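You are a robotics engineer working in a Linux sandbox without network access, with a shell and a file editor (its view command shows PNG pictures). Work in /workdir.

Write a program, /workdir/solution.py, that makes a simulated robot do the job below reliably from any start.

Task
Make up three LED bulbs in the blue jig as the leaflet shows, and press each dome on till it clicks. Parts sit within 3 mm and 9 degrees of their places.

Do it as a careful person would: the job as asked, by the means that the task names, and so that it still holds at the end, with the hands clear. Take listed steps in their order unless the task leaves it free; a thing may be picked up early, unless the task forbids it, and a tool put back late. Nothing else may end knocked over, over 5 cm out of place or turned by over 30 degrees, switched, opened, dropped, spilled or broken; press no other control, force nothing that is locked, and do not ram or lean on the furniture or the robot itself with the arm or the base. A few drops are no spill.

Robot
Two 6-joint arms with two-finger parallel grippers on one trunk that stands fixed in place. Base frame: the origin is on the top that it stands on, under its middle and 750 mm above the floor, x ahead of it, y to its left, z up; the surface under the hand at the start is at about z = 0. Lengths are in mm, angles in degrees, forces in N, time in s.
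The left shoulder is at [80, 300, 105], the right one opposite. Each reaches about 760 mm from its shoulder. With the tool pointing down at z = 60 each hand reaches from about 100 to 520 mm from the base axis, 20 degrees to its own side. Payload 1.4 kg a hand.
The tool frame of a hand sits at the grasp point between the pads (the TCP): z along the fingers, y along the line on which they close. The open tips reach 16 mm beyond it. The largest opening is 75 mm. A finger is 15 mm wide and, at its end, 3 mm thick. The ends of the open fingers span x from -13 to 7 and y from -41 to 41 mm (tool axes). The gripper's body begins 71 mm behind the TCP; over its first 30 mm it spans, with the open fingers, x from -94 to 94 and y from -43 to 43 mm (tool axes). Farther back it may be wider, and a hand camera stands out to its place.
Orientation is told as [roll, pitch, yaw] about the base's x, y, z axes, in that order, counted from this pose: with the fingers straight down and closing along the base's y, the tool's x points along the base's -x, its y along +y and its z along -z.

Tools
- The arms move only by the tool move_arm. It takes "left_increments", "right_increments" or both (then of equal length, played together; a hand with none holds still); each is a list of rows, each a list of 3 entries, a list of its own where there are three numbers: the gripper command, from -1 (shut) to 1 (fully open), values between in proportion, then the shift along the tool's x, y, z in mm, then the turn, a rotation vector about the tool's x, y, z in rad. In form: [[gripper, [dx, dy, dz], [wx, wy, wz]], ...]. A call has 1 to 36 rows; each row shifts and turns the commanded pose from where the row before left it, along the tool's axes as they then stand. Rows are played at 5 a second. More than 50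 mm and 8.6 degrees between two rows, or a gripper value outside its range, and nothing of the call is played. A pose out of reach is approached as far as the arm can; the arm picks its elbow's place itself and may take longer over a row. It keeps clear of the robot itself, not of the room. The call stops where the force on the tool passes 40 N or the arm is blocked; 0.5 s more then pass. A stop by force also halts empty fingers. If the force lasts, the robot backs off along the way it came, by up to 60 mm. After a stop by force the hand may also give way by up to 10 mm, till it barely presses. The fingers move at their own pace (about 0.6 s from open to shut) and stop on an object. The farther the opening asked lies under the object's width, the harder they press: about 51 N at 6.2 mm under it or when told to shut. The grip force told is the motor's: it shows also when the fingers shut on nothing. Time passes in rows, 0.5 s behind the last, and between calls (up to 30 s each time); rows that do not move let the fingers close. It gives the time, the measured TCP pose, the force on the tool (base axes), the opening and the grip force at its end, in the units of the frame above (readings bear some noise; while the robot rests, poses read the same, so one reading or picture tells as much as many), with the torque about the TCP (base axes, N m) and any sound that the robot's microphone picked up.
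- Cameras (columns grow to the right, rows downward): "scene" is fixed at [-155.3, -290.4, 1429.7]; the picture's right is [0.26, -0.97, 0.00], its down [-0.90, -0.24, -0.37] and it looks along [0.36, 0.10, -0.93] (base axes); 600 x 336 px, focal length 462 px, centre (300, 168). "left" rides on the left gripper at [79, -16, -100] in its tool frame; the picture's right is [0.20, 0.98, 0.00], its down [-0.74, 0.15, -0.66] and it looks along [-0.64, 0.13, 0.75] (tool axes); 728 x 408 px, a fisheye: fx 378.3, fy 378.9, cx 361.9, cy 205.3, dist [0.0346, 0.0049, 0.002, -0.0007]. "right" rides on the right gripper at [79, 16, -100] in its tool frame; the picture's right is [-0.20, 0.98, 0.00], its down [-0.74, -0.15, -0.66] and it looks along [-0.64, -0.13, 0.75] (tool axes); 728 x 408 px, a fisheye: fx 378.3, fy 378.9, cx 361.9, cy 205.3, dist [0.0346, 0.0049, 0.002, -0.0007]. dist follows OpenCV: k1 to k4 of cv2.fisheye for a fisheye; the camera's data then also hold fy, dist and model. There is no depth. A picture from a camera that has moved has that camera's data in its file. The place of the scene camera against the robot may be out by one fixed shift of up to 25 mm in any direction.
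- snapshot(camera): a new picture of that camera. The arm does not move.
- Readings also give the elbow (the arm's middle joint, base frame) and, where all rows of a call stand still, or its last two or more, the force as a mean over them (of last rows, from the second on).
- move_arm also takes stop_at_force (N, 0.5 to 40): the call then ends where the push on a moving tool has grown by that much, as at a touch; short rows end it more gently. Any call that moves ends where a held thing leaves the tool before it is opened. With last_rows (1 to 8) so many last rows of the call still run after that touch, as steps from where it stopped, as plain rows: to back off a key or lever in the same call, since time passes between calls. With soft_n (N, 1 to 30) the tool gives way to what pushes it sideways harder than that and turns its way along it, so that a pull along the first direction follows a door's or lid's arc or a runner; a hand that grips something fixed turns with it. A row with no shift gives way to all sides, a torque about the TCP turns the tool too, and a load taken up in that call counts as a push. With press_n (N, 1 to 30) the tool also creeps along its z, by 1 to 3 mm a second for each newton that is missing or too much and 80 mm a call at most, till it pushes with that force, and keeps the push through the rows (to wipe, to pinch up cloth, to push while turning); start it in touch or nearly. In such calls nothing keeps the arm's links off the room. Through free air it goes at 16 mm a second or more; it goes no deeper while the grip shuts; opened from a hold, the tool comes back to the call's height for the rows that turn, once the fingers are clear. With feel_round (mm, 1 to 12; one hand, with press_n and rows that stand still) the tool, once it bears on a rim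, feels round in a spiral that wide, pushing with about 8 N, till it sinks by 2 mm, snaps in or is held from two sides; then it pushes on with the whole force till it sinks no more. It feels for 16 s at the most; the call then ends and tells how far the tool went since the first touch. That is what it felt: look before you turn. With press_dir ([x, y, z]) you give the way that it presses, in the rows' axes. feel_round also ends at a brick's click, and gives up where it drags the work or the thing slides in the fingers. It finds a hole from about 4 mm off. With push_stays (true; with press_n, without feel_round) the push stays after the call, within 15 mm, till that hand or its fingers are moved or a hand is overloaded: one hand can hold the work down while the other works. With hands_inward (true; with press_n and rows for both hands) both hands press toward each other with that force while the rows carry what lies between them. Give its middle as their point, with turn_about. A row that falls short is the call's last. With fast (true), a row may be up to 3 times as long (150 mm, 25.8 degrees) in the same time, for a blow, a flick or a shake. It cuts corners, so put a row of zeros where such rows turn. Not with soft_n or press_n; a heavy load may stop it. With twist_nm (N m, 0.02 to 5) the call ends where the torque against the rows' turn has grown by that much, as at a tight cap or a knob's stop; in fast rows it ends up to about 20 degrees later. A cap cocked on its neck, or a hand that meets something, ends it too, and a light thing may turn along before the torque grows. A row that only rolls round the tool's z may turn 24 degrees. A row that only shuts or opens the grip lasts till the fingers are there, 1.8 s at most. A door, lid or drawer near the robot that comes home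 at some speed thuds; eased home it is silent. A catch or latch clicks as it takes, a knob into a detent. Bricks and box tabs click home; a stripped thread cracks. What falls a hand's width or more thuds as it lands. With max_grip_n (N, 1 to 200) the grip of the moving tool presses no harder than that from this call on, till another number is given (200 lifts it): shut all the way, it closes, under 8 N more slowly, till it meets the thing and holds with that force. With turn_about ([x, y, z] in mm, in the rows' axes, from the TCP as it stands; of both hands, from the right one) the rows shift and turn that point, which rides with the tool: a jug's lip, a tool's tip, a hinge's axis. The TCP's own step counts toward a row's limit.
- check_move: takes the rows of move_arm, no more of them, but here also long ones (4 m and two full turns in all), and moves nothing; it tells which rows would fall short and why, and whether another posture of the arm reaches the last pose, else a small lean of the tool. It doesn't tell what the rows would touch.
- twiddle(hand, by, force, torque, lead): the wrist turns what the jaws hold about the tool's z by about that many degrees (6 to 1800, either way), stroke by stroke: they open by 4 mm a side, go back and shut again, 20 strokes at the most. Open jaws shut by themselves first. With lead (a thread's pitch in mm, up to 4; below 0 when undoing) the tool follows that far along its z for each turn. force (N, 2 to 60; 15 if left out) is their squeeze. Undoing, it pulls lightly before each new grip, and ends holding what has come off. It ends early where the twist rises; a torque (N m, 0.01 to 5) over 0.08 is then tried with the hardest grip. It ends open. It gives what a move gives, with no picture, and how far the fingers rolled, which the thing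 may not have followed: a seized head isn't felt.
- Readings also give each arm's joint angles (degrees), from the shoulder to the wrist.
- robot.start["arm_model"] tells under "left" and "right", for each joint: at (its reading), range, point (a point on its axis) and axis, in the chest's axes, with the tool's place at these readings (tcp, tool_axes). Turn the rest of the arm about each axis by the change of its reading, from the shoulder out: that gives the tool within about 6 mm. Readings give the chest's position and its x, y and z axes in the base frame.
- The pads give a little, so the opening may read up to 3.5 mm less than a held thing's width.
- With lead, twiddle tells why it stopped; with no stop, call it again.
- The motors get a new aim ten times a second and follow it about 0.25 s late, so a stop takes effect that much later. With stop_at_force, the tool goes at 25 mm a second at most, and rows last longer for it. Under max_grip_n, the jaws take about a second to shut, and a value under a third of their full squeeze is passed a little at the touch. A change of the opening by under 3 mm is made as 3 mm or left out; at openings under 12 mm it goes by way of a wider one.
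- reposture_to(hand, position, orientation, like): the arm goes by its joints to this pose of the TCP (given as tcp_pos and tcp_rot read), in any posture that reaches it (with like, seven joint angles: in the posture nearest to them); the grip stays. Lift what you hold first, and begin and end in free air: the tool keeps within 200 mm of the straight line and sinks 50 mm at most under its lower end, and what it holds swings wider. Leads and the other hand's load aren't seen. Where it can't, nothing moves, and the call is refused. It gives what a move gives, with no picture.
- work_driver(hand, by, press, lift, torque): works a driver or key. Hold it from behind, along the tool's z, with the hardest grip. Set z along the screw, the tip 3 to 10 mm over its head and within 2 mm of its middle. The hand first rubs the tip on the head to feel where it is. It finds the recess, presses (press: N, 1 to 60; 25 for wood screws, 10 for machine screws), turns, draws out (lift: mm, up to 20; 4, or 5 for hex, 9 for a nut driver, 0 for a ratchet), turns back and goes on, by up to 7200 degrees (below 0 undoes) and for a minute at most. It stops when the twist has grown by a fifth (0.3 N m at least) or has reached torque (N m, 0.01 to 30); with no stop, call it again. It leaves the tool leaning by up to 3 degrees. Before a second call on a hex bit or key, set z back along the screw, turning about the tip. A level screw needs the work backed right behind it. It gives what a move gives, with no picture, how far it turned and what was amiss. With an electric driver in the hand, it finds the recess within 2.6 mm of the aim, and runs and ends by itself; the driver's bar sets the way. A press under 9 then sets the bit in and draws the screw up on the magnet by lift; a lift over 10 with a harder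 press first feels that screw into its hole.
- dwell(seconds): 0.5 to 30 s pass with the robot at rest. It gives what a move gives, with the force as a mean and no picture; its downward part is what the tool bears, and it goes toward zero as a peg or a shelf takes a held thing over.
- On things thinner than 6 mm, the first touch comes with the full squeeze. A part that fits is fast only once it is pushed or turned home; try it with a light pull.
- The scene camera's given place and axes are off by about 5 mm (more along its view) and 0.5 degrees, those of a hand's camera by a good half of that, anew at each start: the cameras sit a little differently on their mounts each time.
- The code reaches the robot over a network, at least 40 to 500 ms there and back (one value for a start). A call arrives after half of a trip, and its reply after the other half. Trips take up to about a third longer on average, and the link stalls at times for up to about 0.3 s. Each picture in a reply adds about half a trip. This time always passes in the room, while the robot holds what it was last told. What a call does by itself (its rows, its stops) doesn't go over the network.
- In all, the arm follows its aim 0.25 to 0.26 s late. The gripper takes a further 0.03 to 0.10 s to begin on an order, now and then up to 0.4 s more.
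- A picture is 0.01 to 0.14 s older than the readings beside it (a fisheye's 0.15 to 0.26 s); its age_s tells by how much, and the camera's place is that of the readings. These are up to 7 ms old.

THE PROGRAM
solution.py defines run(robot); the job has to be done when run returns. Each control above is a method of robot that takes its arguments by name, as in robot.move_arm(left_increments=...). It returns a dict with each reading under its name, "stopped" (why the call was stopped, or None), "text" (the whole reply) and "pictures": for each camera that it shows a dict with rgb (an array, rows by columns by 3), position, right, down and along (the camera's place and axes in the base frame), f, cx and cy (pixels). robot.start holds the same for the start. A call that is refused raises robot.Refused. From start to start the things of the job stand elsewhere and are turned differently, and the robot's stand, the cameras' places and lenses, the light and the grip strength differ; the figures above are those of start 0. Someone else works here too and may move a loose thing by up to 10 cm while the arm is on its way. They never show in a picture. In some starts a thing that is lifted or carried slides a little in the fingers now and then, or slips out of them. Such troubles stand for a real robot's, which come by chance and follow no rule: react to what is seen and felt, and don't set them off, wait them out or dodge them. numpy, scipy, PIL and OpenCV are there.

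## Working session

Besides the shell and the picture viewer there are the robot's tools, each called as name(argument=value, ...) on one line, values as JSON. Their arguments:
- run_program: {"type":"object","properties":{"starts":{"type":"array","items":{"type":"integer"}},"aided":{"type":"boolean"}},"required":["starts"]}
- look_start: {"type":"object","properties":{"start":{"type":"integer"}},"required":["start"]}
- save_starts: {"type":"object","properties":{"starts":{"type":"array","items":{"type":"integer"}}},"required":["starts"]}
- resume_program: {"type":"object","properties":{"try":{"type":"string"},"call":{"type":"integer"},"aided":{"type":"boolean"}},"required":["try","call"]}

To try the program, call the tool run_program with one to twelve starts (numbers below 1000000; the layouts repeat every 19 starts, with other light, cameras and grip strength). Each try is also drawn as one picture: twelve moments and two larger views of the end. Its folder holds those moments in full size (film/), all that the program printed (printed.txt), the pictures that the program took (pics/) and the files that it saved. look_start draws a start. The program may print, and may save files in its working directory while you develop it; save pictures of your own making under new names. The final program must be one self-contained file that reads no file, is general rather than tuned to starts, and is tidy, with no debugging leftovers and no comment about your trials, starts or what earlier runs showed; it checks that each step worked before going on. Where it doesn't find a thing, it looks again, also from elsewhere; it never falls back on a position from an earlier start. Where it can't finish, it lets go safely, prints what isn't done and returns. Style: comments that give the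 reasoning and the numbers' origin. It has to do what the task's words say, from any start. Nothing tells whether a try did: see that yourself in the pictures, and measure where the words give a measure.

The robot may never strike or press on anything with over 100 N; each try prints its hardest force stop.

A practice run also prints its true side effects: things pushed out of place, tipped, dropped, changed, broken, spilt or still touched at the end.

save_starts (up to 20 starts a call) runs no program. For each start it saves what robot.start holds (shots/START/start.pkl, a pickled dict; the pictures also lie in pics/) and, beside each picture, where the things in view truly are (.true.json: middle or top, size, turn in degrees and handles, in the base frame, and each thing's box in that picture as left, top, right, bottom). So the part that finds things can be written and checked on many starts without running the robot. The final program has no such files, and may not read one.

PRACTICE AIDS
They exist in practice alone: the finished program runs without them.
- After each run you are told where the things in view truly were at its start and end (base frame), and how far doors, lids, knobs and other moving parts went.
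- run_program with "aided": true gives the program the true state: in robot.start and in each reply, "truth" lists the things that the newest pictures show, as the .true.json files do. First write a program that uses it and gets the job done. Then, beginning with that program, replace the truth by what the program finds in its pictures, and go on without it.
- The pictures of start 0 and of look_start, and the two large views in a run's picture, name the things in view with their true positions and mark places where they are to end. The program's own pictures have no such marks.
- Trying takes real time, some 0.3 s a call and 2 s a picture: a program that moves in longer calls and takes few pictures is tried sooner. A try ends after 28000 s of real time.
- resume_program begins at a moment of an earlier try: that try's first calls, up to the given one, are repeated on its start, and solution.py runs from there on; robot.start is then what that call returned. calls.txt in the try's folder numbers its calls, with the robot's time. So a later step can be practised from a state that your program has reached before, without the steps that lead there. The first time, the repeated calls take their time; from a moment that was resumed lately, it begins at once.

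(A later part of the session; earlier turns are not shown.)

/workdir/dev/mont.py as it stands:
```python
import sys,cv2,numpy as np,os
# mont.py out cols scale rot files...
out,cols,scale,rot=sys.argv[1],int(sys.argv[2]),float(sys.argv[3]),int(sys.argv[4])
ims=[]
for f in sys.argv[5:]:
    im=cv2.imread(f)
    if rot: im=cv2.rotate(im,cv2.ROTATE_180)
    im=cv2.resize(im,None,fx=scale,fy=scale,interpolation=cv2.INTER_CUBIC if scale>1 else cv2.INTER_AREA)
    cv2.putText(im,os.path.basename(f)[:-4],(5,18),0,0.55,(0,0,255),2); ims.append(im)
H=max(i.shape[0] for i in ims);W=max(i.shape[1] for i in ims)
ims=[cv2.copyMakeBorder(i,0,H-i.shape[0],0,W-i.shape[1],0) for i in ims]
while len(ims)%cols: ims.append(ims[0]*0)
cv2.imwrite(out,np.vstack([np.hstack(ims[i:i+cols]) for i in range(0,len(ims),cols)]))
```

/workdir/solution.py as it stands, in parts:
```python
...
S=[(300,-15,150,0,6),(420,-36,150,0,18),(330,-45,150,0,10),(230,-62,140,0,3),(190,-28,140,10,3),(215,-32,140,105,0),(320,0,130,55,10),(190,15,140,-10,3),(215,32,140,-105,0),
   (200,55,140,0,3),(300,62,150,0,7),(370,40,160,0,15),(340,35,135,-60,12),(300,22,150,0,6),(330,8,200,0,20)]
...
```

View /workdir/v/a.png

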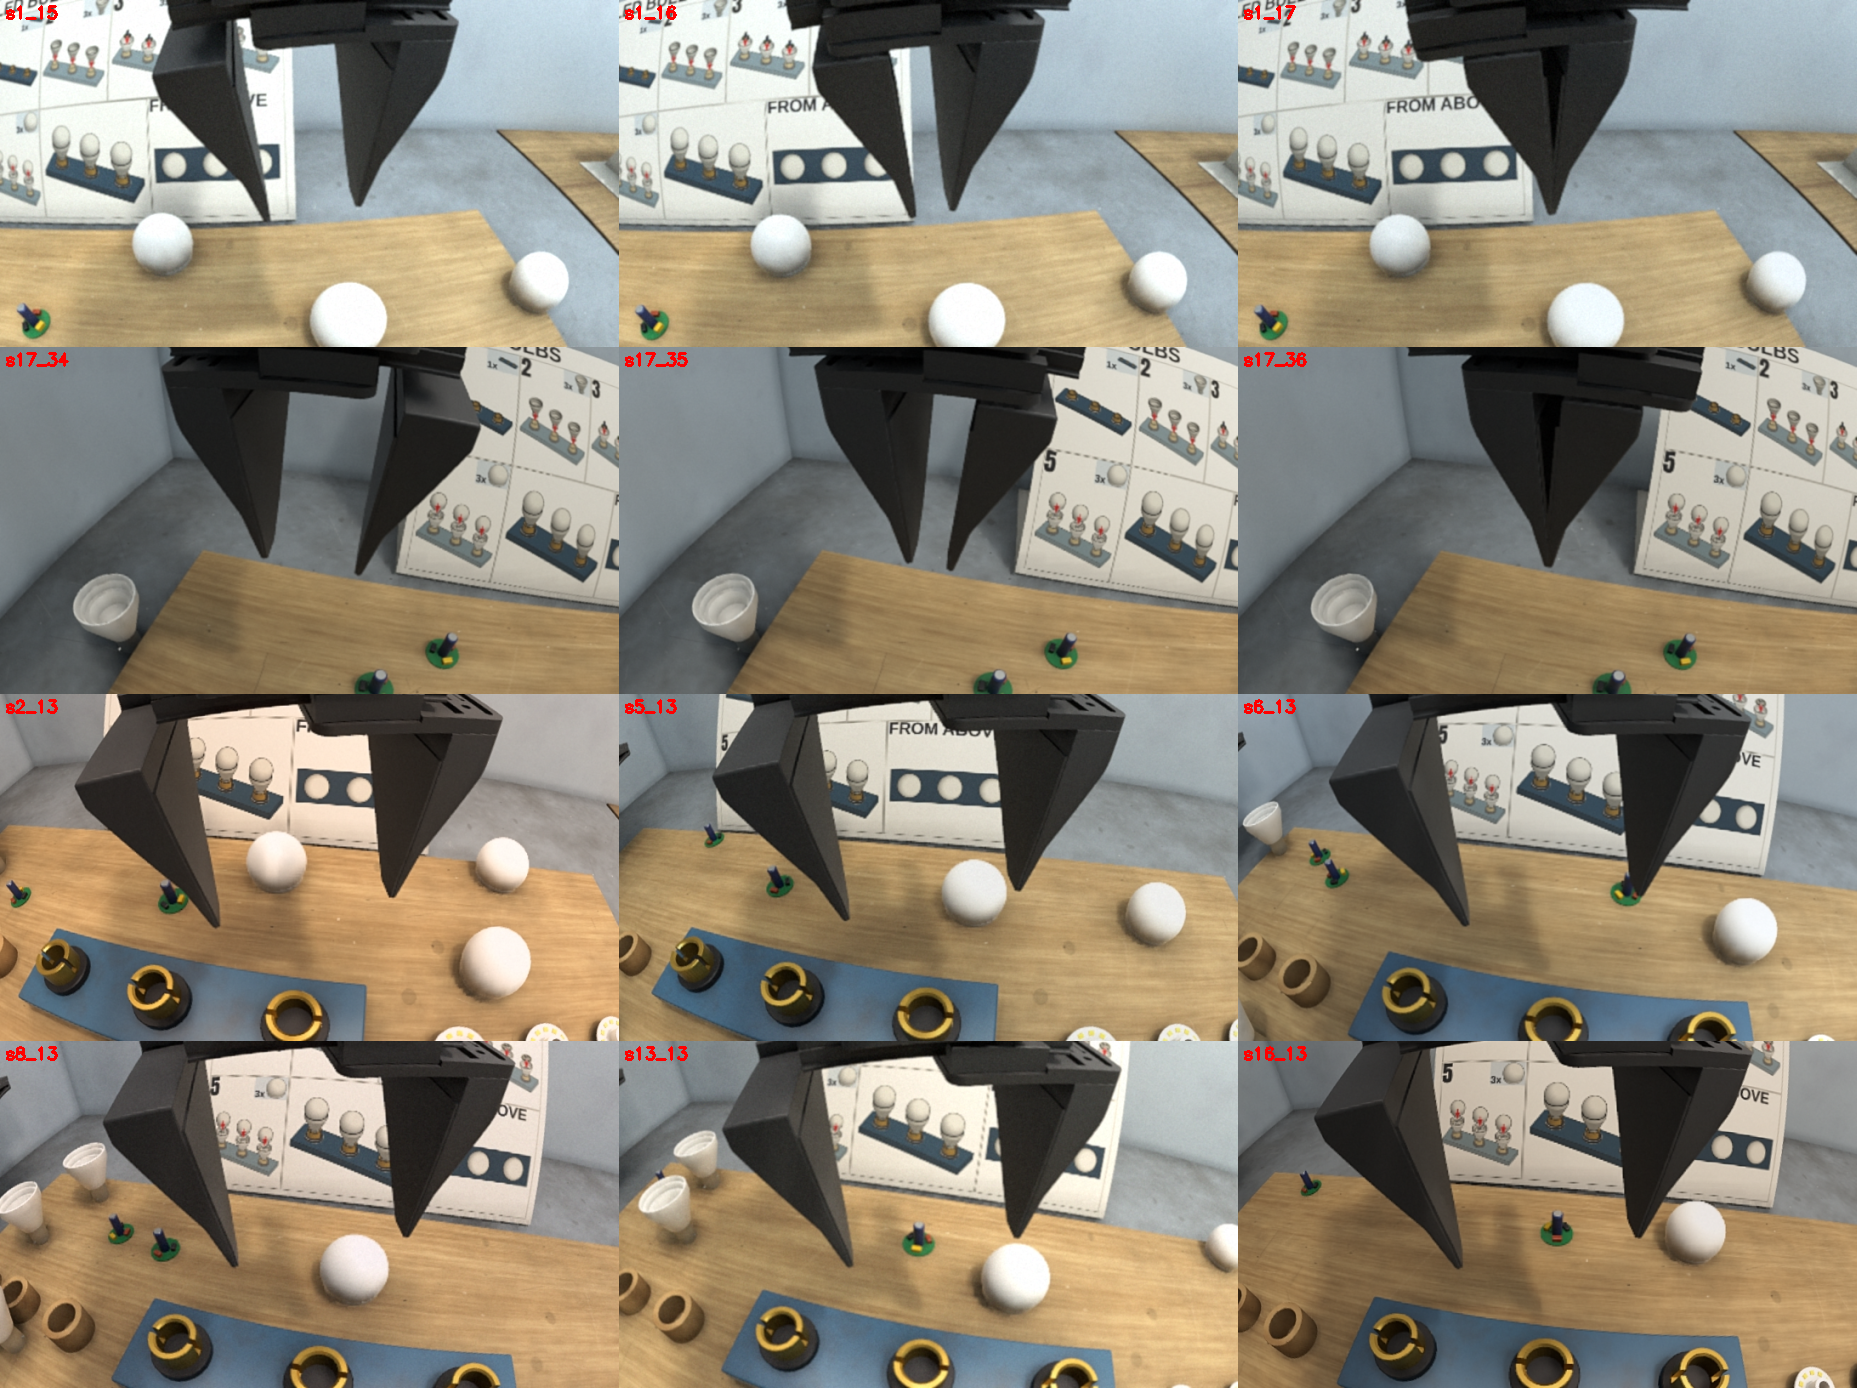

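```bash
cd /workdir; mkdir -p src; cat > src/a_geometry.py <<'EOF'
import cv2
import numpy as np
from scipy import ndimage

HANDS = ("left", "right")
EX, EY, EZ = np.eye(3)


# ---------------------------------------------------------------- geometry

def unit(v):
    v = np.asarray(v, float)
    return v / (np.linalg.norm(v, axis=-1, keepdims=True) + 1e-12)


def rotation(rotvec):
    return cv2.Rodrigues(np.asarray(rotvec, float))[0]


def rotvec(R):
    w = np.array([R[2, 1] - R[1, 2], R[0, 2] - R[2, 0], R[1, 0] - R[0, 1]]) / 2
    s, c = np.linalg.norm(w), (np.trace(R) - 1) / 2
    return cv2.Rodrigues(R)[0].ravel() if s < 1e-6 and c < 0 else w * np.arctan2(s, c) / (s + 1e-15)


def turn(axis, degrees):
    return rotation(unit(axis) * np.radians(degrees))


def between(a, b):
    """The smallest rotation that takes direction a to direction b."""
    n = np.cross(a, b)
    if np.linalg.norm(n) < 1e-9:
        return np.eye(3) if np.dot(a, b) > 0 else turn(np.cross(a, [0.6, 0.8, 0.1]), 180)
    return rotation(unit(n) * np.arctan2(np.linalg.norm(n), np.dot(a, b)))


def angle(a, b):
    return float(np.degrees(np.arctan2(np.linalg.norm(np.cross(a, b)), np.dot(a, b))))


def bearing(v):
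    return float(np.degrees(np.arctan2(v[1], v[0])))


def level(degrees):
    return np.array([np.cos(np.radians(degrees)), np.sin(np.radians(degrees)), 0.0])


def wrap(degrees, period=360.0):
    return (degrees + period / 2) % period - period / 2


def pose(R=None, p=(0, 0, 0)):
    T = np.eye(4)
    T[:3, :3] = np.eye(3) if R is None else R
    T[:3, 3] = p
    return T


def inverse(T):
    return pose(T[:3, :3].T, -T[:3, :3].T @ T[:3, 3])


def apply(T, points):
    return np.asarray(points, float) @ T[:3, :3].T + T[:3, 3]


def shifted(T, by):
    return pose(T[:3, :3], T[:3, 3] + by)


def turned(T, R, about):
    return pose(R @ T[:3, :3], R @ (T[:3, 3] - about) + about)


def blend(A, B, t):
    return pose(A[:3, :3] @ rotation(t * rotvec(A[:3, :3].T @ B[:3, :3])), A[:3, 3] + t * (B[:3, 3] - A[:3, 3]))


def apart(A, B):
    """Distance (mm) and angle (degrees) between two poses."""
    return np.linalg.norm(A[:3, 3] - B[:3, 3]), np.degrees(np.linalg.norm(rotvec(A[:3, :3].T @ B[:3, :3])))


FINGERS_DOWN = np.diag([-1.0, 1.0, -1.0])


def tool_pose(p, heading, lean):
    """The tool at p, its camera looking toward `heading`, the fingers swung that way by `lean`."""
    return pose(turn(EZ, heading) @ turn(EY, -lean) @ FINGERS_DOWN, p)


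# -------------------------------------------------------------- kinematics
# Lengths and ranges are those of robot.start["arm_model"], turned back to zero readings.

JOINT_RANGE = np.array([[-148, 173], [-88, 118], [2, 175], [-88, 88], [2, 178], [-118, 118]], float)
INWARD = {"left": -1, "right": 1}
UPPER_ARM, FOREARM, ELBOW_KINK = 264.0, np.hypot(60, 245), np.arctan2(60, 245)
WRIST_LINK = 74.0
TCP_FROM_WRIST = np.array([44.0, 0.0, 166.3])


def arm_base(hand):
    return np.array([60.0, -300.0 * INWARD[hand], 105.0])


def links(hand, q):
    """Tool pose at the joint angles q, and the places of shoulder, elbow, forearm's end and wrist."""
    s = INWARD[hand]
    a, b, c, d, e, f = np.radians(q)
    out = np.array([np.cos(a), s * np.sin(a), 0.0])
    side = np.array([-out[1], out[0], 0.0])

    def along(t):
        return np.sin(t) * out + np.cos(t) * EZ

    shoulder = arm_base(hand) + 20 * out
    elbow = shoulder + UPPER_ARM * along(b)
    fore = elbow + FOREARM * along(b + c - ELBOW_KINK)
    wrist = fore + WRIST_LINK * along(b + c + d)
    z = np.sin(e) * along(b + c + d) + s * np.cos(e) * side
    x0 = along(b + c + d + np.pi / 2)
    x = np.cos(f) * x0 + s * np.sin(f) * np.cross(z, x0)
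    R = np.array([x, np.cross(z, x), z]).T
    return pose(R, wrist + R @ TCP_FROM_WRIST), np.array([shoulder, elbow, fore, wrist])


def forward(hand, q):
    return links(hand, q)[0]


def joints_for(hand, T):
    """Joint angles (elbow up) for a tool pose, whatever their ranges; None beyond the arm's length."""
    s = INWARD[hand]
    x, z = T[:3, 0], T[:3, 2]
    w = T[:3, 3] - T[:3, :3] @ TCP_FROM_WRIST - arm_base(hand)
    a = np.arctan2(w[1], w[0])
    out = np.array([np.cos(a), np.sin(a), 0.0])
    pitch = np.arctan2(z @ out, z[2]) % (2 * np.pi)
    e = np.arccos(np.clip(s * (z[1] * out[0] - z[0] * out[1]), -1, 1))
    r, h = w @ out - 20 - WRIST_LINK * np.sin(pitch), w[2] - WRIST_LINK * np.cos(pitch)
    cos = (r * r + h * h - UPPER_ARM ** 2 - FOREARM ** 2) / (2 * UPPER_ARM * FOREARM)
    if abs(cos) > 1:
        return None
    bend = np.arccos(cos)
    b = np.arctan2(r, h) - np.arctan2(FOREARM * np.sin(bend), UPPER_ARM + FOREARM * cos)
    c = bend + ELBOW_KINK
    x0 = np.cos(pitch) * out - np.sin(pitch) * EZ
    f = s * np.arctan2(-x0 @ T[:3, 1], x0 @ x)
    return np.degrees([s * a, b, c, pitch - b - c, e, f])


def joint_room(q):
    """Degrees left to the nearest joint stop."""
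    return -99.0 if q is None else float(np.min(np.minimum(q - JOINT_RANGE[:, 0], JOINT_RANGE[:, 1] - q)))


def read_pose(reply, hand):
    roll, pitch, yaw = reply[hand + "_tcp_rot"]
    return pose(turn(EZ, yaw) @ turn(EY, pitch) @ turn(EX, roll) @ FINGERS_DOWN, reply[hand + "_tcp_pos"])


EOF
cat > src/b_camera.py <<'EOF'
# ----------------------------------------------------------------- cameras

BOARD_TOP = 12.0


class Calibration:
    """How one arm truly stands against its readings: six joint offsets and the camera's seat."""

    def __init__(self, hand):
        self.hand = hand
        self.values = np.zeros(12)

    @property
    def offsets(self):
        return self.values[:6]

    def tool(self, q):
        return forward(self.hand, q + self.offsets)

    def seat(self):
        return pose(rotation(np.radians(self.values[9:])), self.values[6:9])

    def joints(self, T):
        q = joints_for(self.hand, T)
        return None if q is None else q - self.offsets


class View:
    """A hand camera's picture with its fisheye model, placed by the arm's calibration."""

    def __init__(self, picture, calibration, q, gap):
        self.rgb = np.asarray(picture["rgb"], np.uint8)
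        self.hand, self.calibration, self.q, self.gap = calibration.hand, calibration, q, gap
        self.focal = np.array([picture["f"], picture["fy"]], float)
        self.centre = np.array([picture["cx"], picture["cy"]], float)
        self.dist = np.asarray(picture["dist"], float)
        u, _, vt = np.linalg.svd(np.array([picture["right"], picture["down"], picture["along"]], float).T)
        self.given_mount = inverse(forward(self.hand, q)) @ pose(u @ vt, picture["position"])
        self.place()

    def place(self):
        self.tool = self.calibration.tool(self.q)
        self.mount = self.given_mount @ self.calibration.seat()
        self.T = self.tool @ self.mount
        self.eye = self.T[:3, 3]

    def _stretch(self, t):
        k, t2 = self.dist, t * t
        return 1 + t2 * (k[0] + t2 * (k[1] + t2 * (k[2] + t2 * k[3])))

    def pixels(self, local):
        r = np.hypot(local[..., 0], local[..., 1]) + 1e-9
        t = np.minimum(np.arctan2(r, local[..., 2]), 1.5)
        return local[..., :2] * (t * self._stretch(t) / r)[..., None] * self.focal + self.centre

    def project(self, points):
        return self.pixels((points - self.eye) @ self.T[:3, :3])

    def local_rays(self, uv):
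        m = (np.asarray(uv, float) - self.centre) / self.focal
        t = d = np.hypot(m[..., 0], m[..., 1]) + 1e-12
        for _ in range(6):
            t = d / self._stretch(t)
        return np.concatenate([m * (np.sin(t) / d)[..., None], np.cos(t)[..., None]], -1)

    def rays(self, uv):
        return self.local_rays(uv) @ self.T[:3, :3].T

    def on_plane(self, uv, z):
        d = self.rays(uv)
        return self.eye + d * ((z - self.eye[2]) / np.minimum(d[..., 2], -1e-3))[..., None]

    def inside(self, uv, border=4):
        h, w = self.rgb.shape[:2]
        return (uv[..., 0] > border) & (uv[..., 0] < w - 1 - border) & (uv[..., 1] > border) & (uv[..., 1] < h - 1 - border)


def sample(image, uv):
    """Bilinear values of an image at pixel places of any shape; zero outside."""
    flat = np.asarray(uv, np.float32).reshape(-1, 2)
    count = len(flat)
    flat = np.vstack([flat, np.zeros((-count % 512 + 512, 2), np.float32)]).reshape(-1, 512, 2)
    values = cv2.remap(image, flat, None, cv2.INTER_LINEAR)
    return values.reshape((-1,) + image.shape[2:])[:count].reshape(uv.shape[:-1] + image.shape[2:])


def hsv(rgb):
    """Hue (degrees), saturation and value (0 to 1) of a lightly smoothed picture."""
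    h, s, v = cv2.split(cv2.cvtColor(cv2.GaussianBlur(rgb.astype(np.float32) / 255, (0, 0), 1.0), cv2.COLOR_RGB2HSV))
    return h, s, v


def wood_mask(rgb):
    h, s, v = hsv(rgb)
    return (h > 15) & (h < 58) & (s > 0.24) & (v > 0.15)


EOF
cat > dev/lib.py <<'EOF'
import glob,pickle,sys,time
for _f in sorted(glob.glob('/workdir/src/*.py')): exec(compile(open(_f).read(),_f,'exec'))
np.set_printoptions(precision=2,suppress=True,linewidth=200)
def load(path,names=None):
    L=pickle.load(open(path,'rb'));cal={h:Calibration(h) for h in HANDS};V=[]
    for e in L:
        if names and e['name'] not in names: continue
        h=e['cam'];v=View(e['pic'],cal[h],joints_for(h,read_pose(e['read'],h)),e['read'][h+'_finger_gap']);v.name=e['name'];v.truth=e['truth'];V.append(v)
    return V,cal
def alltruth(V):
    out={}
    for v in V:
        for t in v.truth or []: out[(t['name'],tuple(t['centre']))]=t
    return list(out.values())
def mosaic(V,z=12,f=lambda v:v.rgb,res=1.):
    xs,ys=np.meshgrid(np.arange(600,100,-res),np.arange(560,-720,-res),indexing='ij');G=np.stack([xs,ys,0*xs+z],-1);S=[]
    for v in V:
        uv=v.project(G);im=sample(f(v).astype(np.float32),uv);ok=v.inside(uv)&(np.linalg.norm(G-v.eye,axis=-1)<400)&(sample(v.rgb,uv).max(-1)>70);im[~ok]=np.nan;S.append(im)
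    import warnings;warnings.simplefilter('ignore')
    return np.nan_to_num(np.nanmedian(S,0)).astype(np.uint8)
EOF
cat > dev/t1.py <<'EOF'
exec(open('/workdir/dev/lib.py').read())
V,cal=load('runs/006_start17/log.pkl')
for v in V[::9]: print(apart(forward(v.hand,joints_for(v.hand,v.tool)),v.tool),v.given_mount[:3,3],v.q)
ims=[]
for s,i in((1,13),(2,13),(13,7),(17,33)):
    V,cal=load(f'runs/006_start{s}/log.pkl');v=V[i]
    c=v.on_plane(np.array([362.,120]),12)
    xs,ys=np.meshgrid(np.arange(c[0]+200,c[0]-150,-.8),np.arange(c[1]+300,c[1]-300,-.8),indexing='ij');G=np.stack([xs,ys,0*xs+12],-1)
    uv=v.project(G);g=np.log(sample(v.rgb.astype(np.float32),uv).mean(-1)+5);m=sample(wood_mask(v.rgb).astype(np.float32),uv)>.99
    m=cv2.erode(m.astype(np.uint8),np.ones((5,5))).astype(np.float32)
    hp=(g-cv2.GaussianBlur(g*m,(0,0),8)/(cv2.GaussianBlur(m,(0,0),8)+1e-3))*m
    ims.append(np.clip(128+hp*900,0,255).astype(np.uint8)[:437,:750])
cv2.imwrite('v/a.png',np.vstack([np.hstack(ims[:2]),np.hstack(ims[2:])]))
EOF
python3 dev/t1.py
```

```text
(np.float64(5.684341886080802e-14), np.float64(0.0)) [ 79.51  16.18 -99.99] [-14.82  11.32  86.13  77.35  89.92   0.18]
(np.float64(8.526512829121202e-14), np.float64(5.28455233828969e-16)) [  79.08   16.98 -100.08] [ 54.7   -9.01 109.35  77.46  89.91   0.3 ]
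(np.float64(0.0), np.float64(1.0771467043786127e-20)) [  79.27   16.41 -100.01] [ 0.12 -3.14 96.79 71.95 90.18 -0.07]
(np.float64(0.0), np.float64(0.0)) [ 78.98 -17.04 -99.9 ] [ 20.26 -13.46 112.96  80.3   89.91  92.96]
(np.float64(0.0), np.float64(1.4787392628941002e-16)) [ 78.35 -16.83 -99.89] [ 0.16 -3.05 96.39 72.16 90.29 -0.04]
```

View /workdir/v/a.png

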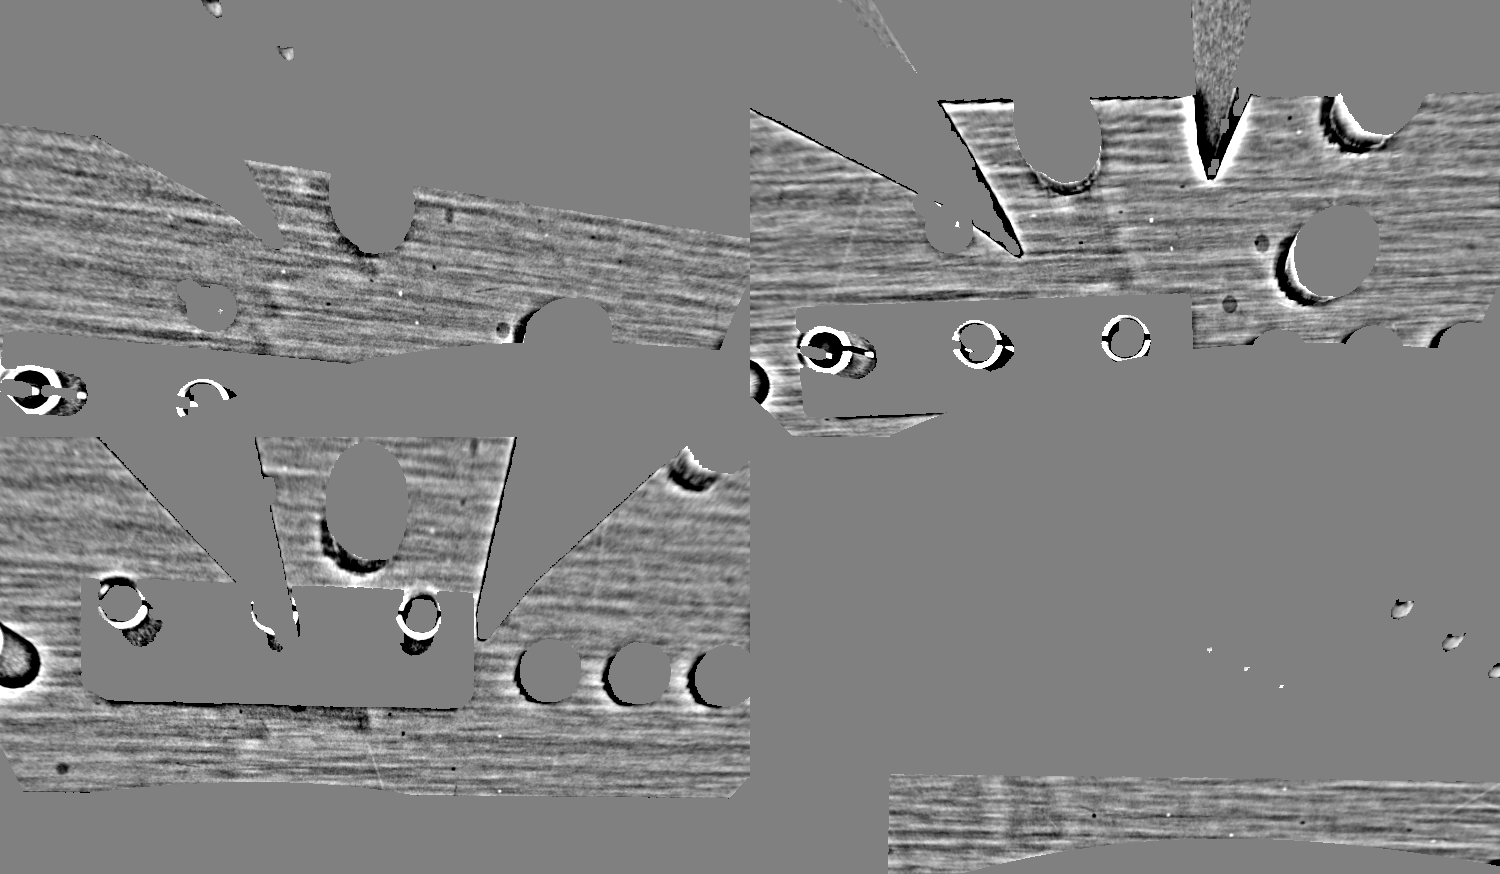

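```bash
cd /workdir; python3 - <<'EOF'
exec(open('/workdir/dev/lib.py').read())
for h in HANDS:
    M=[]
    for s in range(19):
        st=pickle.load(open(f'shots/{s}/start.pkl','rb'))
        v=View(st['pictures'][h],Calibration(h),joints_for(h,read_pose(st,h)),75);M.append(np.r_[v.given_mount[:3,3],np.degrees(rotvec(v.given_mount[:3,:3]))])
    np.set_printoptions(precision=3)
    print(h,np.mean(M,0),np.std(M,0))
EOF
cat > src/c_calibrate.py <<'EOF'
# -------------------------------------------------------- self-calibration
# The readings are off by some degrees at each joint. The board's grain is a plane of known
# height, so the offsets are those that make all pictures of it agree.

GRAIN_STEP = 0.8  # mm per pixel of the top views, about what the cameras resolve from 250 mm


def grain(view):
    """The board's grain as seen from straight above: contrast picture, its mask, and its corner in mm."""
    corner = np.round((view.on_plane(view.centre * [1, 0.5], BOARD_TOP)[:2] - 280) / GRAIN_STEP) * GRAIN_STEP
    span = np.arange(0, 560, GRAIN_STEP, dtype=np.float32)
    grid = np.stack(np.broadcast_arrays(corner[0] + span[None], corner[1] + span[:, None], BOARD_TOP), -1)
    uv = view.project(grid)
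    wood = cv2.erode((wood_mask(view.rgb) & ~view.hand_mask()).astype(np.uint8), np.ones((7, 7), np.uint8))
    near = np.linalg.norm(grid - view.eye, axis=-1) < 1.9 * (view.eye[2] - BOARD_TOP)
    mask = ((sample(wood, uv) > 0) & near & view.inside(uv)).astype(np.float32)
    light = np.log(sample(view.rgb.astype(np.float32).mean(-1), uv) + 5)
    # Shadows move with the arms; only the fine detail belongs to the wood.
    detail = (light - cv2.GaussianBlur(light * mask, (0, 0), 6) / (cv2.GaussianBlur(mask, (0, 0), 6) + 1e-3)) * mask
    return cv2.GaussianBlur(np.clip(detail, -0.14, 0.14), (0, 0), 0.8), mask, corner


def lift(xy):
    return np.concatenate([xy, np.full(np.shape(xy)[:-1] + (1,), BOARD_TOP)], -1)


def rough_matches(views):
    """Like-looking spots in pairs of top views that may be tens of millimetres out."""
    sift, found = cv2.SIFT_create(nfeatures=900, contrastThreshold=0.01, edgeThreshold=14), []
    for view in views:
        detail, mask, corner = grain(view)
        picture = np.clip(128 + 900 * detail, 0, 255).astype(np.uint8)
        spots = {k.pt: k.size for k in sift.detect(picture, cv2.erode(mask.astype(np.uint8), np.ones((9, 9), np.uint8)))}
        spots, words = sift.compute(picture, [cv2.KeyPoint(x, y, max(size, 4.0), 0) for (x, y), size in spots.items()])
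        found.append((corner + GRAIN_STEP * np.array([k.pt for k in spots]), unit(np.sqrt(words))) if len(spots) > 9 else None)
    matches = []
    for i, j in zip(*np.triu_indices(len(views), 1)):
        if found[i] is None or found[j] is None:
            continue
        (a, words_a), (b, words_b) = found[i], found[j]
        unlike = 2 - 2 * words_a @ words_b.T + 9 * (np.linalg.norm(a[:, None] - b, axis=-1) > 100)
        order = np.argsort(unlike, 1)[:, :2]
        best, second = np.take_along_axis(unlike, order, 1).T
        keep = (best < 0.65 * second) & (best < 1)
        a, b = a[keep], b[order[keep, 0]]
        if len(a) >= 8:
            _, agree = cv2.estimateAffine2D(a, b, ransacReprojThreshold=3.0)
            if agree is not None and agree.sum() >= 8:
                agree = agree.ravel() > 0
                matches.append((i, j, views[i].project(lift(a[agree])), views[j].project(lift(b[agree]))))
    return matches


def fine_matches(views, reach):
    """Patches of grain found again within `reach` pixels, to a fraction of a pixel."""
    half, tops, matches = 16, [grain(view) for view in views], []
    whole = [cv2.blur(mask, (2 * half + 1,) * 2) > 0.9 for _, mask, _ in tops]
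    for i, (detail, _, corner) in enumerate(tops):
        spots = cv2.goodFeaturesToTrack(detail, 70, 0.02, 22, mask=whole[i].astype(np.uint8), blockSize=15)
        for j in range(i + 1, len(views) if spots is not None else 0):
            other, _, other_corner = tops[j]
            shift, pairs, edge = np.round((corner - other_corner) / GRAIN_STEP).astype(int), [], half + reach
            for x, y in spots[:, 0].astype(int):
                u, v = x + shift[0], y + shift[1]
                if min(x, y, u, v) < edge or max(x, y, u, v) >= len(other) - edge or not whole[j][v, u]:
                    continue
                score = cv2.matchTemplate(other[v - edge:v + edge + 1, u - edge:u + edge + 1],
                                          detail[y - half:y + half + 1, x - half:x + half + 1], cv2.TM_CCOEFF_NORMED)
                _, best, _, (m, n) = cv2.minMaxLoc(score)
                if best > 0.6 and 0 < m < 2 * reach and 0 < n < 2 * reach:
                    pairs.append([x, y, x + m - reach + summit(score[n, m - 1:m + 2]), y + n - reach + summit(score[n - 1:n + 2, m])])
            if len(pairs) >= 3:
                xy = corner + GRAIN_STEP * np.reshape(pairs, (-1, 2, 2))
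                matches.append((i, j, views[i].project(lift(xy[:, 0])), views[j].project(lift(xy[:, 1]))))
    return matches


def summit(three):
    """Where a parabola through three samples peaks, counted from the middle one."""
    a, b, c = three
    return (a - c) / (2 * np.minimum(a - 2 * b + c, -1e-9))


def robust_fit(residuals, x, loosely, scales, step=1e-3):
    """Gauss-Newton with Cauchy weights, one round for each scale; `loosely` holds x near zero."""
    for scale in scales:
        r = residuals(x)
        J = np.array([(residuals(x + step * e) - r) / step for e in np.eye(len(x))]).T
        dx = np.zeros(len(x))
        for _ in range(5):
            weighted = J.T / (scale ** 2 + (r + J @ dx) ** 2)
            dx = -np.linalg.solve(weighted @ J + np.diag(loosely ** -2.0), weighted @ r + x / loosely ** 2)
        x = x + dx
    return x, residuals(x)


def calibrate(views, calibrations):
    """Fits both arms' calibrations to the pictures; returns the median misfit (mm) and the matches per hand."""
    # Spread of the joint offsets (degrees) and of the camera's seat (mm, degrees), as the robot's data give them.
    loosely = np.tile([1.5, 1, 1, 4, 4, 4, 2.5, 2.5, 2.5, 0.3, 0.3, 0.3], 2)

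    def fit(matches, scales):
        first, second = (np.concatenate([np.full(len(m[2]), m[k]) for m in matches]) for k in (0, 1))
        rays = [np.concatenate([views[m[k]].local_rays(m[2 + k]) for m in matches]) for k in (0, 1)]

        def residuals(x):
            for hand, values in zip(HANDS, x.reshape(2, 12)):
                calibrations[hand].values = values.copy()
            for view in views:
                view.place()
            T, spots = np.array([view.T for view in views]), []
            for index, local in zip((first, second), rays):
                d = np.einsum("nij,nj->ni", T[index, :3, :3], local)
                spots.append(T[index, :2, 3] + d[:, :2] * ((BOARD_TOP - T[index, 2, 3]) / d[:, 2])[:, None])
            return (spots[0] - spots[1]).ravel()

        # The matches of one pair of pictures share that pair's play in the gears, so they count for less than their number.
        share = np.sqrt(len(first) / len(matches))
        _, r = robust_fit(residuals, np.concatenate([calibrations[hand].values for hand in HANDS]), loosely / share, scales)
        misfit = np.linalg.norm(r.reshape(-1, 2), axis=1)
        hands = np.array([view.hand for view in views])
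        return np.median(misfit), {hand: int(np.sum((hands[first] == hand) & (hands[second] == hand) & (misfit < 2))) for hand in HANDS}

    matches = rough_matches(views)
    if not matches:
        return np.inf, dict.fromkeys(HANDS, 0)
    result = fit(matches, (20, 8, 3, 1.5))
    for reach in (8, 4):
        matches = fine_matches(views, reach)
        if matches:
            result = fit(matches, (1.5, 0.7))
    return result


EOF
python3 - <<'EOF'
s=open('/workdir/src/b_camera.py').read()
s=s.replace('''    def inside(self''','''    def hand_mask(self):
        return self.rgb.max(-1) < 60

    def inside(self''')
open('/workdir/src/b_camera.py','w').write(s)
EOF
cat > dev/t2.py <<'EOF'
exec(open('/workdir/dev/lib.py').read())
for s in map(int,sys.argv[1:]):
    V,cal=load(f'runs/006_start{s}/log.pkl',['survey']);t=time.time()
    m=rough_matches(V);print(s,'rough',len(m),sum(len(a[2]) for a in m),time.time()-t);t=time.time()
    print(calibrate(V,cal),time.time()-t)
    for h in HANDS: print(cal[h].values)
    pickle.dump({h:cal[h].values for h in HANDS},open(f'runs/006_start{s}/cal.pkl','wb'))
    im=mosaic(V)[:,:,::-1].copy()
    for t in alltruth(V):
        x,y,z=t['centre']
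        if 'job board' in t['name'] and z>0: cv2.rectangle(im,(int(560-y-440),int(600-x-155)),(int(560-y+440),int(600-x+155)),(0,0,255),1)
        elif z>0: cv2.circle(im,(int(560-y),int(600-x)),2,(0,0,255),-1)
    cv2.imwrite(f'v/m{s}.png',im)
EOF
python3 dev/t2.py 1 2 6 17; python3 dev/mont.py v/a.png 1 1 0 v/m1.png v/m6.png v/m17.png
```

```text
left [ 78.685 -16.469 -99.843 -34.348 -27.953  74.702] [0.682 0.475 0.16  0.07  0.066 0.055]
right [ 78.801  16.508 -99.915 -29.486 -36.235  96.822] [0.533 0.521 0.369 0.077 0.076 0.055]
1 rough 176 8192 11.601232051849365
(np.float64(1.124871204856477), {'left': 1125, 'right': 1180}) 20.178123950958252
[  0.25   0.15   0.97   1.14   0.91  -0.3   -3.2    2.24 -11.24  -0.48   0.01   0.17]
[ 2.21  0.91 -0.    1.02  3.87 -3.25  0.53  0.58 -8.77 -0.18 -0.02 -0.08]
2 rough 247 11607 10.626570224761963
(np.float64(1.3946439668735613), {'left': 827, 'right': 983}) 19.215192317962646
[ 2.11  1.4   0.09 -3.87 -0.19  1.71 -0.54  2.53 -8.3  -0.18 -0.01 -0.  ]
[-2.42  1.44 -0.57  2.81 -0.24  2.6  -2.59  1.85 -4.45 -0.33 -0.1   0.03]
6 rough 211 10543 9.737927198410034
(np.float64(1.1498545633104384), {'left': 364, 'right': 1439}) 16.735535383224487
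[-0.27  0.43 -0.71  0.98  0.03  0.31  0.87 -1.47 -2.47 -0.11  0.19  0.15]
[ 0.46  0.71  0.04 -0.18  0.26  0.54  1.69  1.77 -6.09 -0.53  0.07 -0.02]
17 rough 217 12561 11.677030563354492
(np.float64(1.1815635969312344), {'left': 1223, 'right': 1313}) 17.606969356536865
[ 1.12  0.64  0.29  0.95  0.73  1.63  1.35  2.05 -4.54 -0.25 -0.07 -0.11]
[ -0.88   0.17   0.74   1.91  -0.57  -4.     1.24   0.41 -10.24  -0.41  -0.02  -0.1 ]
```

View /workdir/v/a.png

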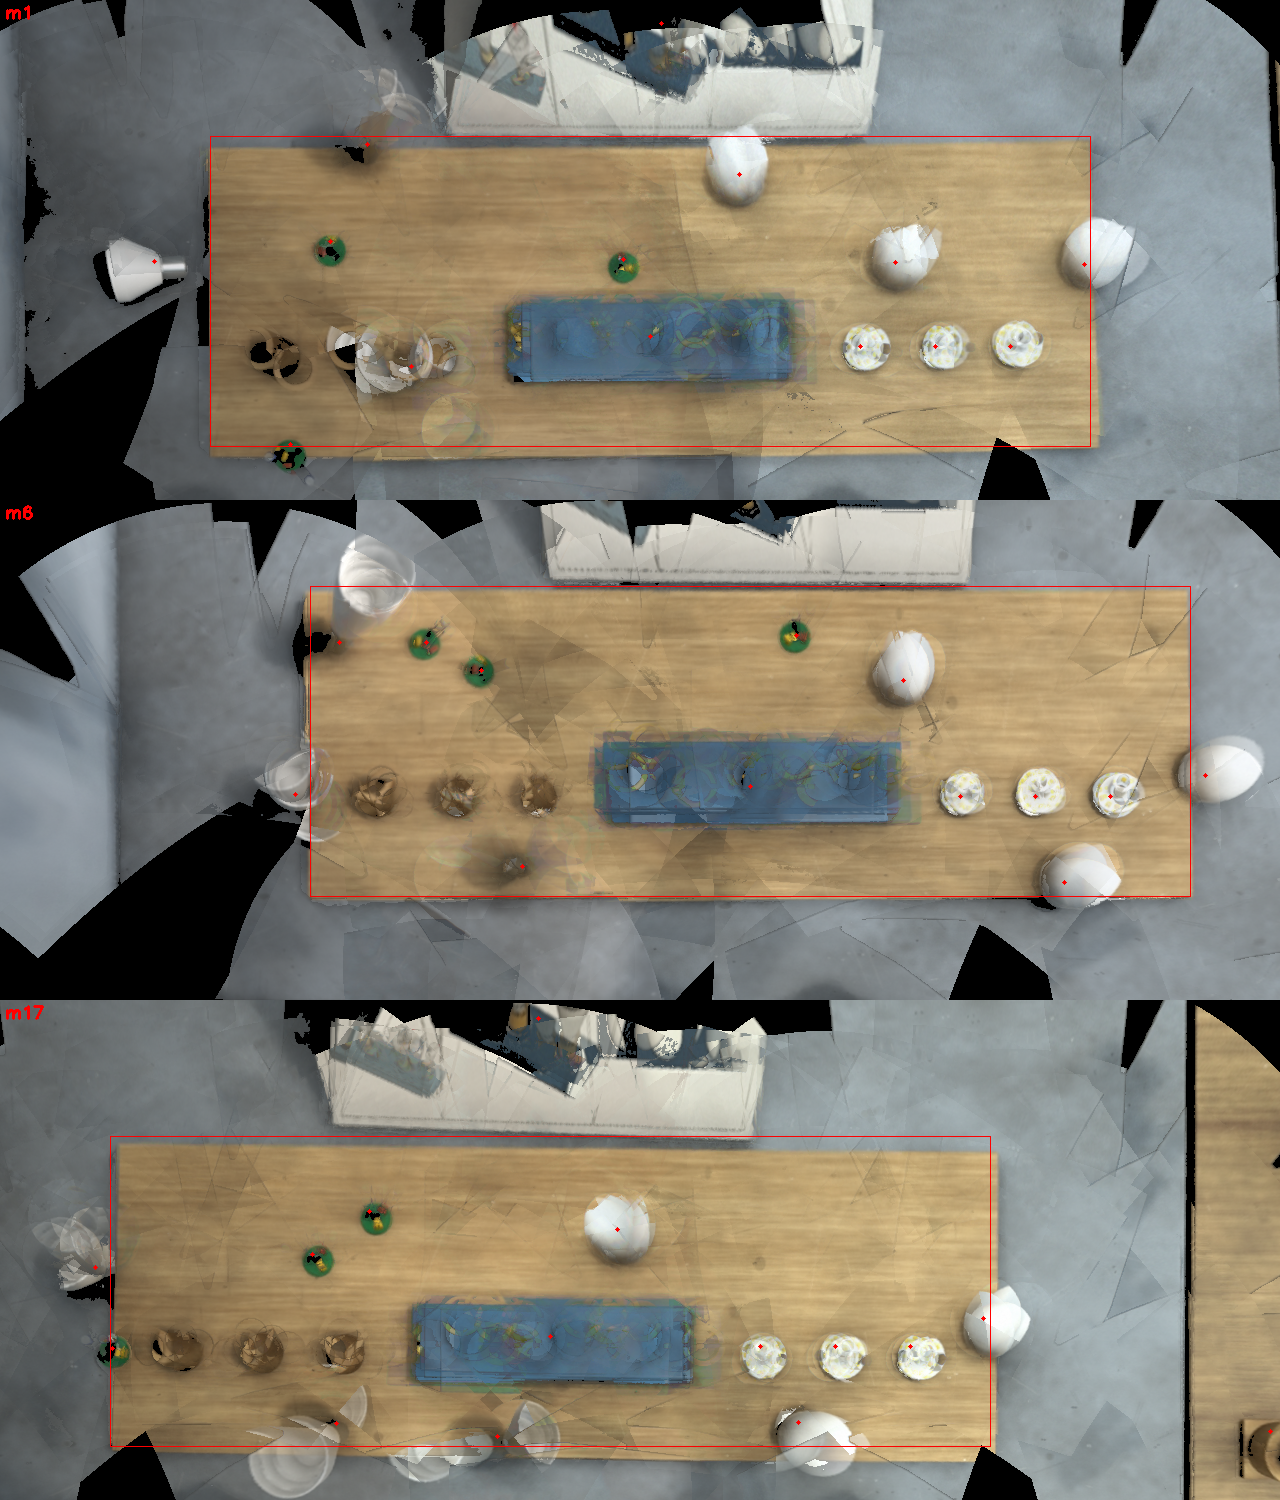

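```bash
cd /workdir; cat > dev/t3.py <<'EOF'
exec(open('/workdir/dev/lib.py').read())
import scipy.sparse as sp,scipy.sparse.linalg as sl,os
np.set_printoptions(precision=3)
for s in map(int,sys.argv[1:]):
    V,cal=load(f'runs/006_start{s}/log.pkl',['survey'])
    for h,x in pickle.load(open(f'runs/006_start{s}/cal.pkl','rb')).items(): cal[h].values=x
    for v in V: v.place()
    for h in HANDS:
        M=np.array([np.r_[v.given_mount[:3,3],np.degrees(rotvec(v.given_mount[:3,:3]))] for v in V if v.hand==h]);print(h,M.mean(0),M.std(0))
    fn=f'runs/006_start{s}/m.pkl'
    if not os.path.exists(fn): pickle.dump(fine_matches(V,8),open(fn,'wb'))
    M=pickle.load(open(fn,'rb'));n=len(V)
    I=[np.concatenate([np.full(len(m[2]),m[k]) for m in M]) for k in(0,1)];U=[np.concatenate([m[2+k] for m in M]) for k in(0,1)]
    T0=np.array([v.T for v in V]);hd=np.array([v.hand=='right' for v in V]).astype(int)
    def res(x):
        y=x[:6*n].reshape(n,6);lens=x[6*n:].reshape(2,4);T=np.array([T0[i]@pose(rotation(np.radians(y[i,3:])),y[i,:3]) for i in range(n)]);o=[]
        for i,u in zip(I,U):
            l=lens[hd[i]];m=(u-V[0].centre-l[:,1:3]);m=m/(1+l[:,:1]/100+l[:,3:4]/100*(m**2).sum(1,keepdims=True)/378**2)
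            d=np.einsum('nij,nj->ni',T[i,:3,:3],V[0].local_rays(m+V[0].centre));o.append(T[i,:2,3]+d[:,:2]*((12-T[i,2,3])/d[:,2])[:,None])
        return (o[0]-o[1]).ravel()
    for lp in (1e-3,3):
        x,r=robust_fit(res,np.zeros(6*n+8),np.r_[np.tile([.5]*3+[.1]*3,n),[lp]*8],(1,.4))
        print(s,np.median(abs(r.reshape(-1,2)),0),x[-8:],x[:6*n].reshape(n,6).std(0))
EOF
python3 dev/t3.py 1 2 17
```

```text
left [  79.115  -16.528 -100.079  -34.332  -28.006   74.712] [0.381 0.59  0.219 0.148 0.158 0.084]
right [ 78.312  16.588 -99.856 -29.414 -36.292  96.835] [0.297 0.441 0.128 0.045 0.066 0.043]
1 [0.121 0.354] [ 0. -0. -0.  0.  0.  0. -0.  0.] [0.872 0.843 0.844 0.191 0.315 0.269]
1 [0.101 0.328] [ 0.441 -2.455 -1.415 -0.136  0.489  0.373 -3.423 -0.181] [0.601 0.973 0.909 0.159 0.305 0.27 ]
left [ 78.647 -16.849 -99.708 -34.38  -27.933  74.759] [0.537 0.344 0.278 0.204 0.041 0.062]
right [ 78.826  16.873 -99.915 -29.494 -36.225  96.867] [0.523 0.299 0.172 0.047 0.038 0.032]
2 [0.104 0.433] [-0.  0. -0. -0.  0. -0. -0.  0.] [1.001 1.093 1.203 0.178 0.26  0.284]
2 [0.1   0.395] [-0.1   -0.062 -1.964 -0.14   0.45  -0.694 -2.532  0.003] [1.082 1.156 0.928 0.192 0.314 0.339]
left [ 78.354 -16.814 -99.793 -34.339 -27.919  74.562] [0.5   0.431 0.166 0.04  0.058 0.029]
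right [ 79.27   16.486 -99.986 -29.502 -36.219  96.689] [0.187 0.53  0.144 0.041 0.046 0.029]
17 [0.082 0.25 ] [ 0. -0. -0.  0.  0.  0. -0.  0.] [0.73  0.78  0.88  0.158 0.257 0.256]
17 [0.071 0.233] [ 0.38  -0.699 -2.412 -0.159  0.383 -0.079 -2.366 -0.162] [0.576 0.713 0.859 0.127 0.282 0.259]
```

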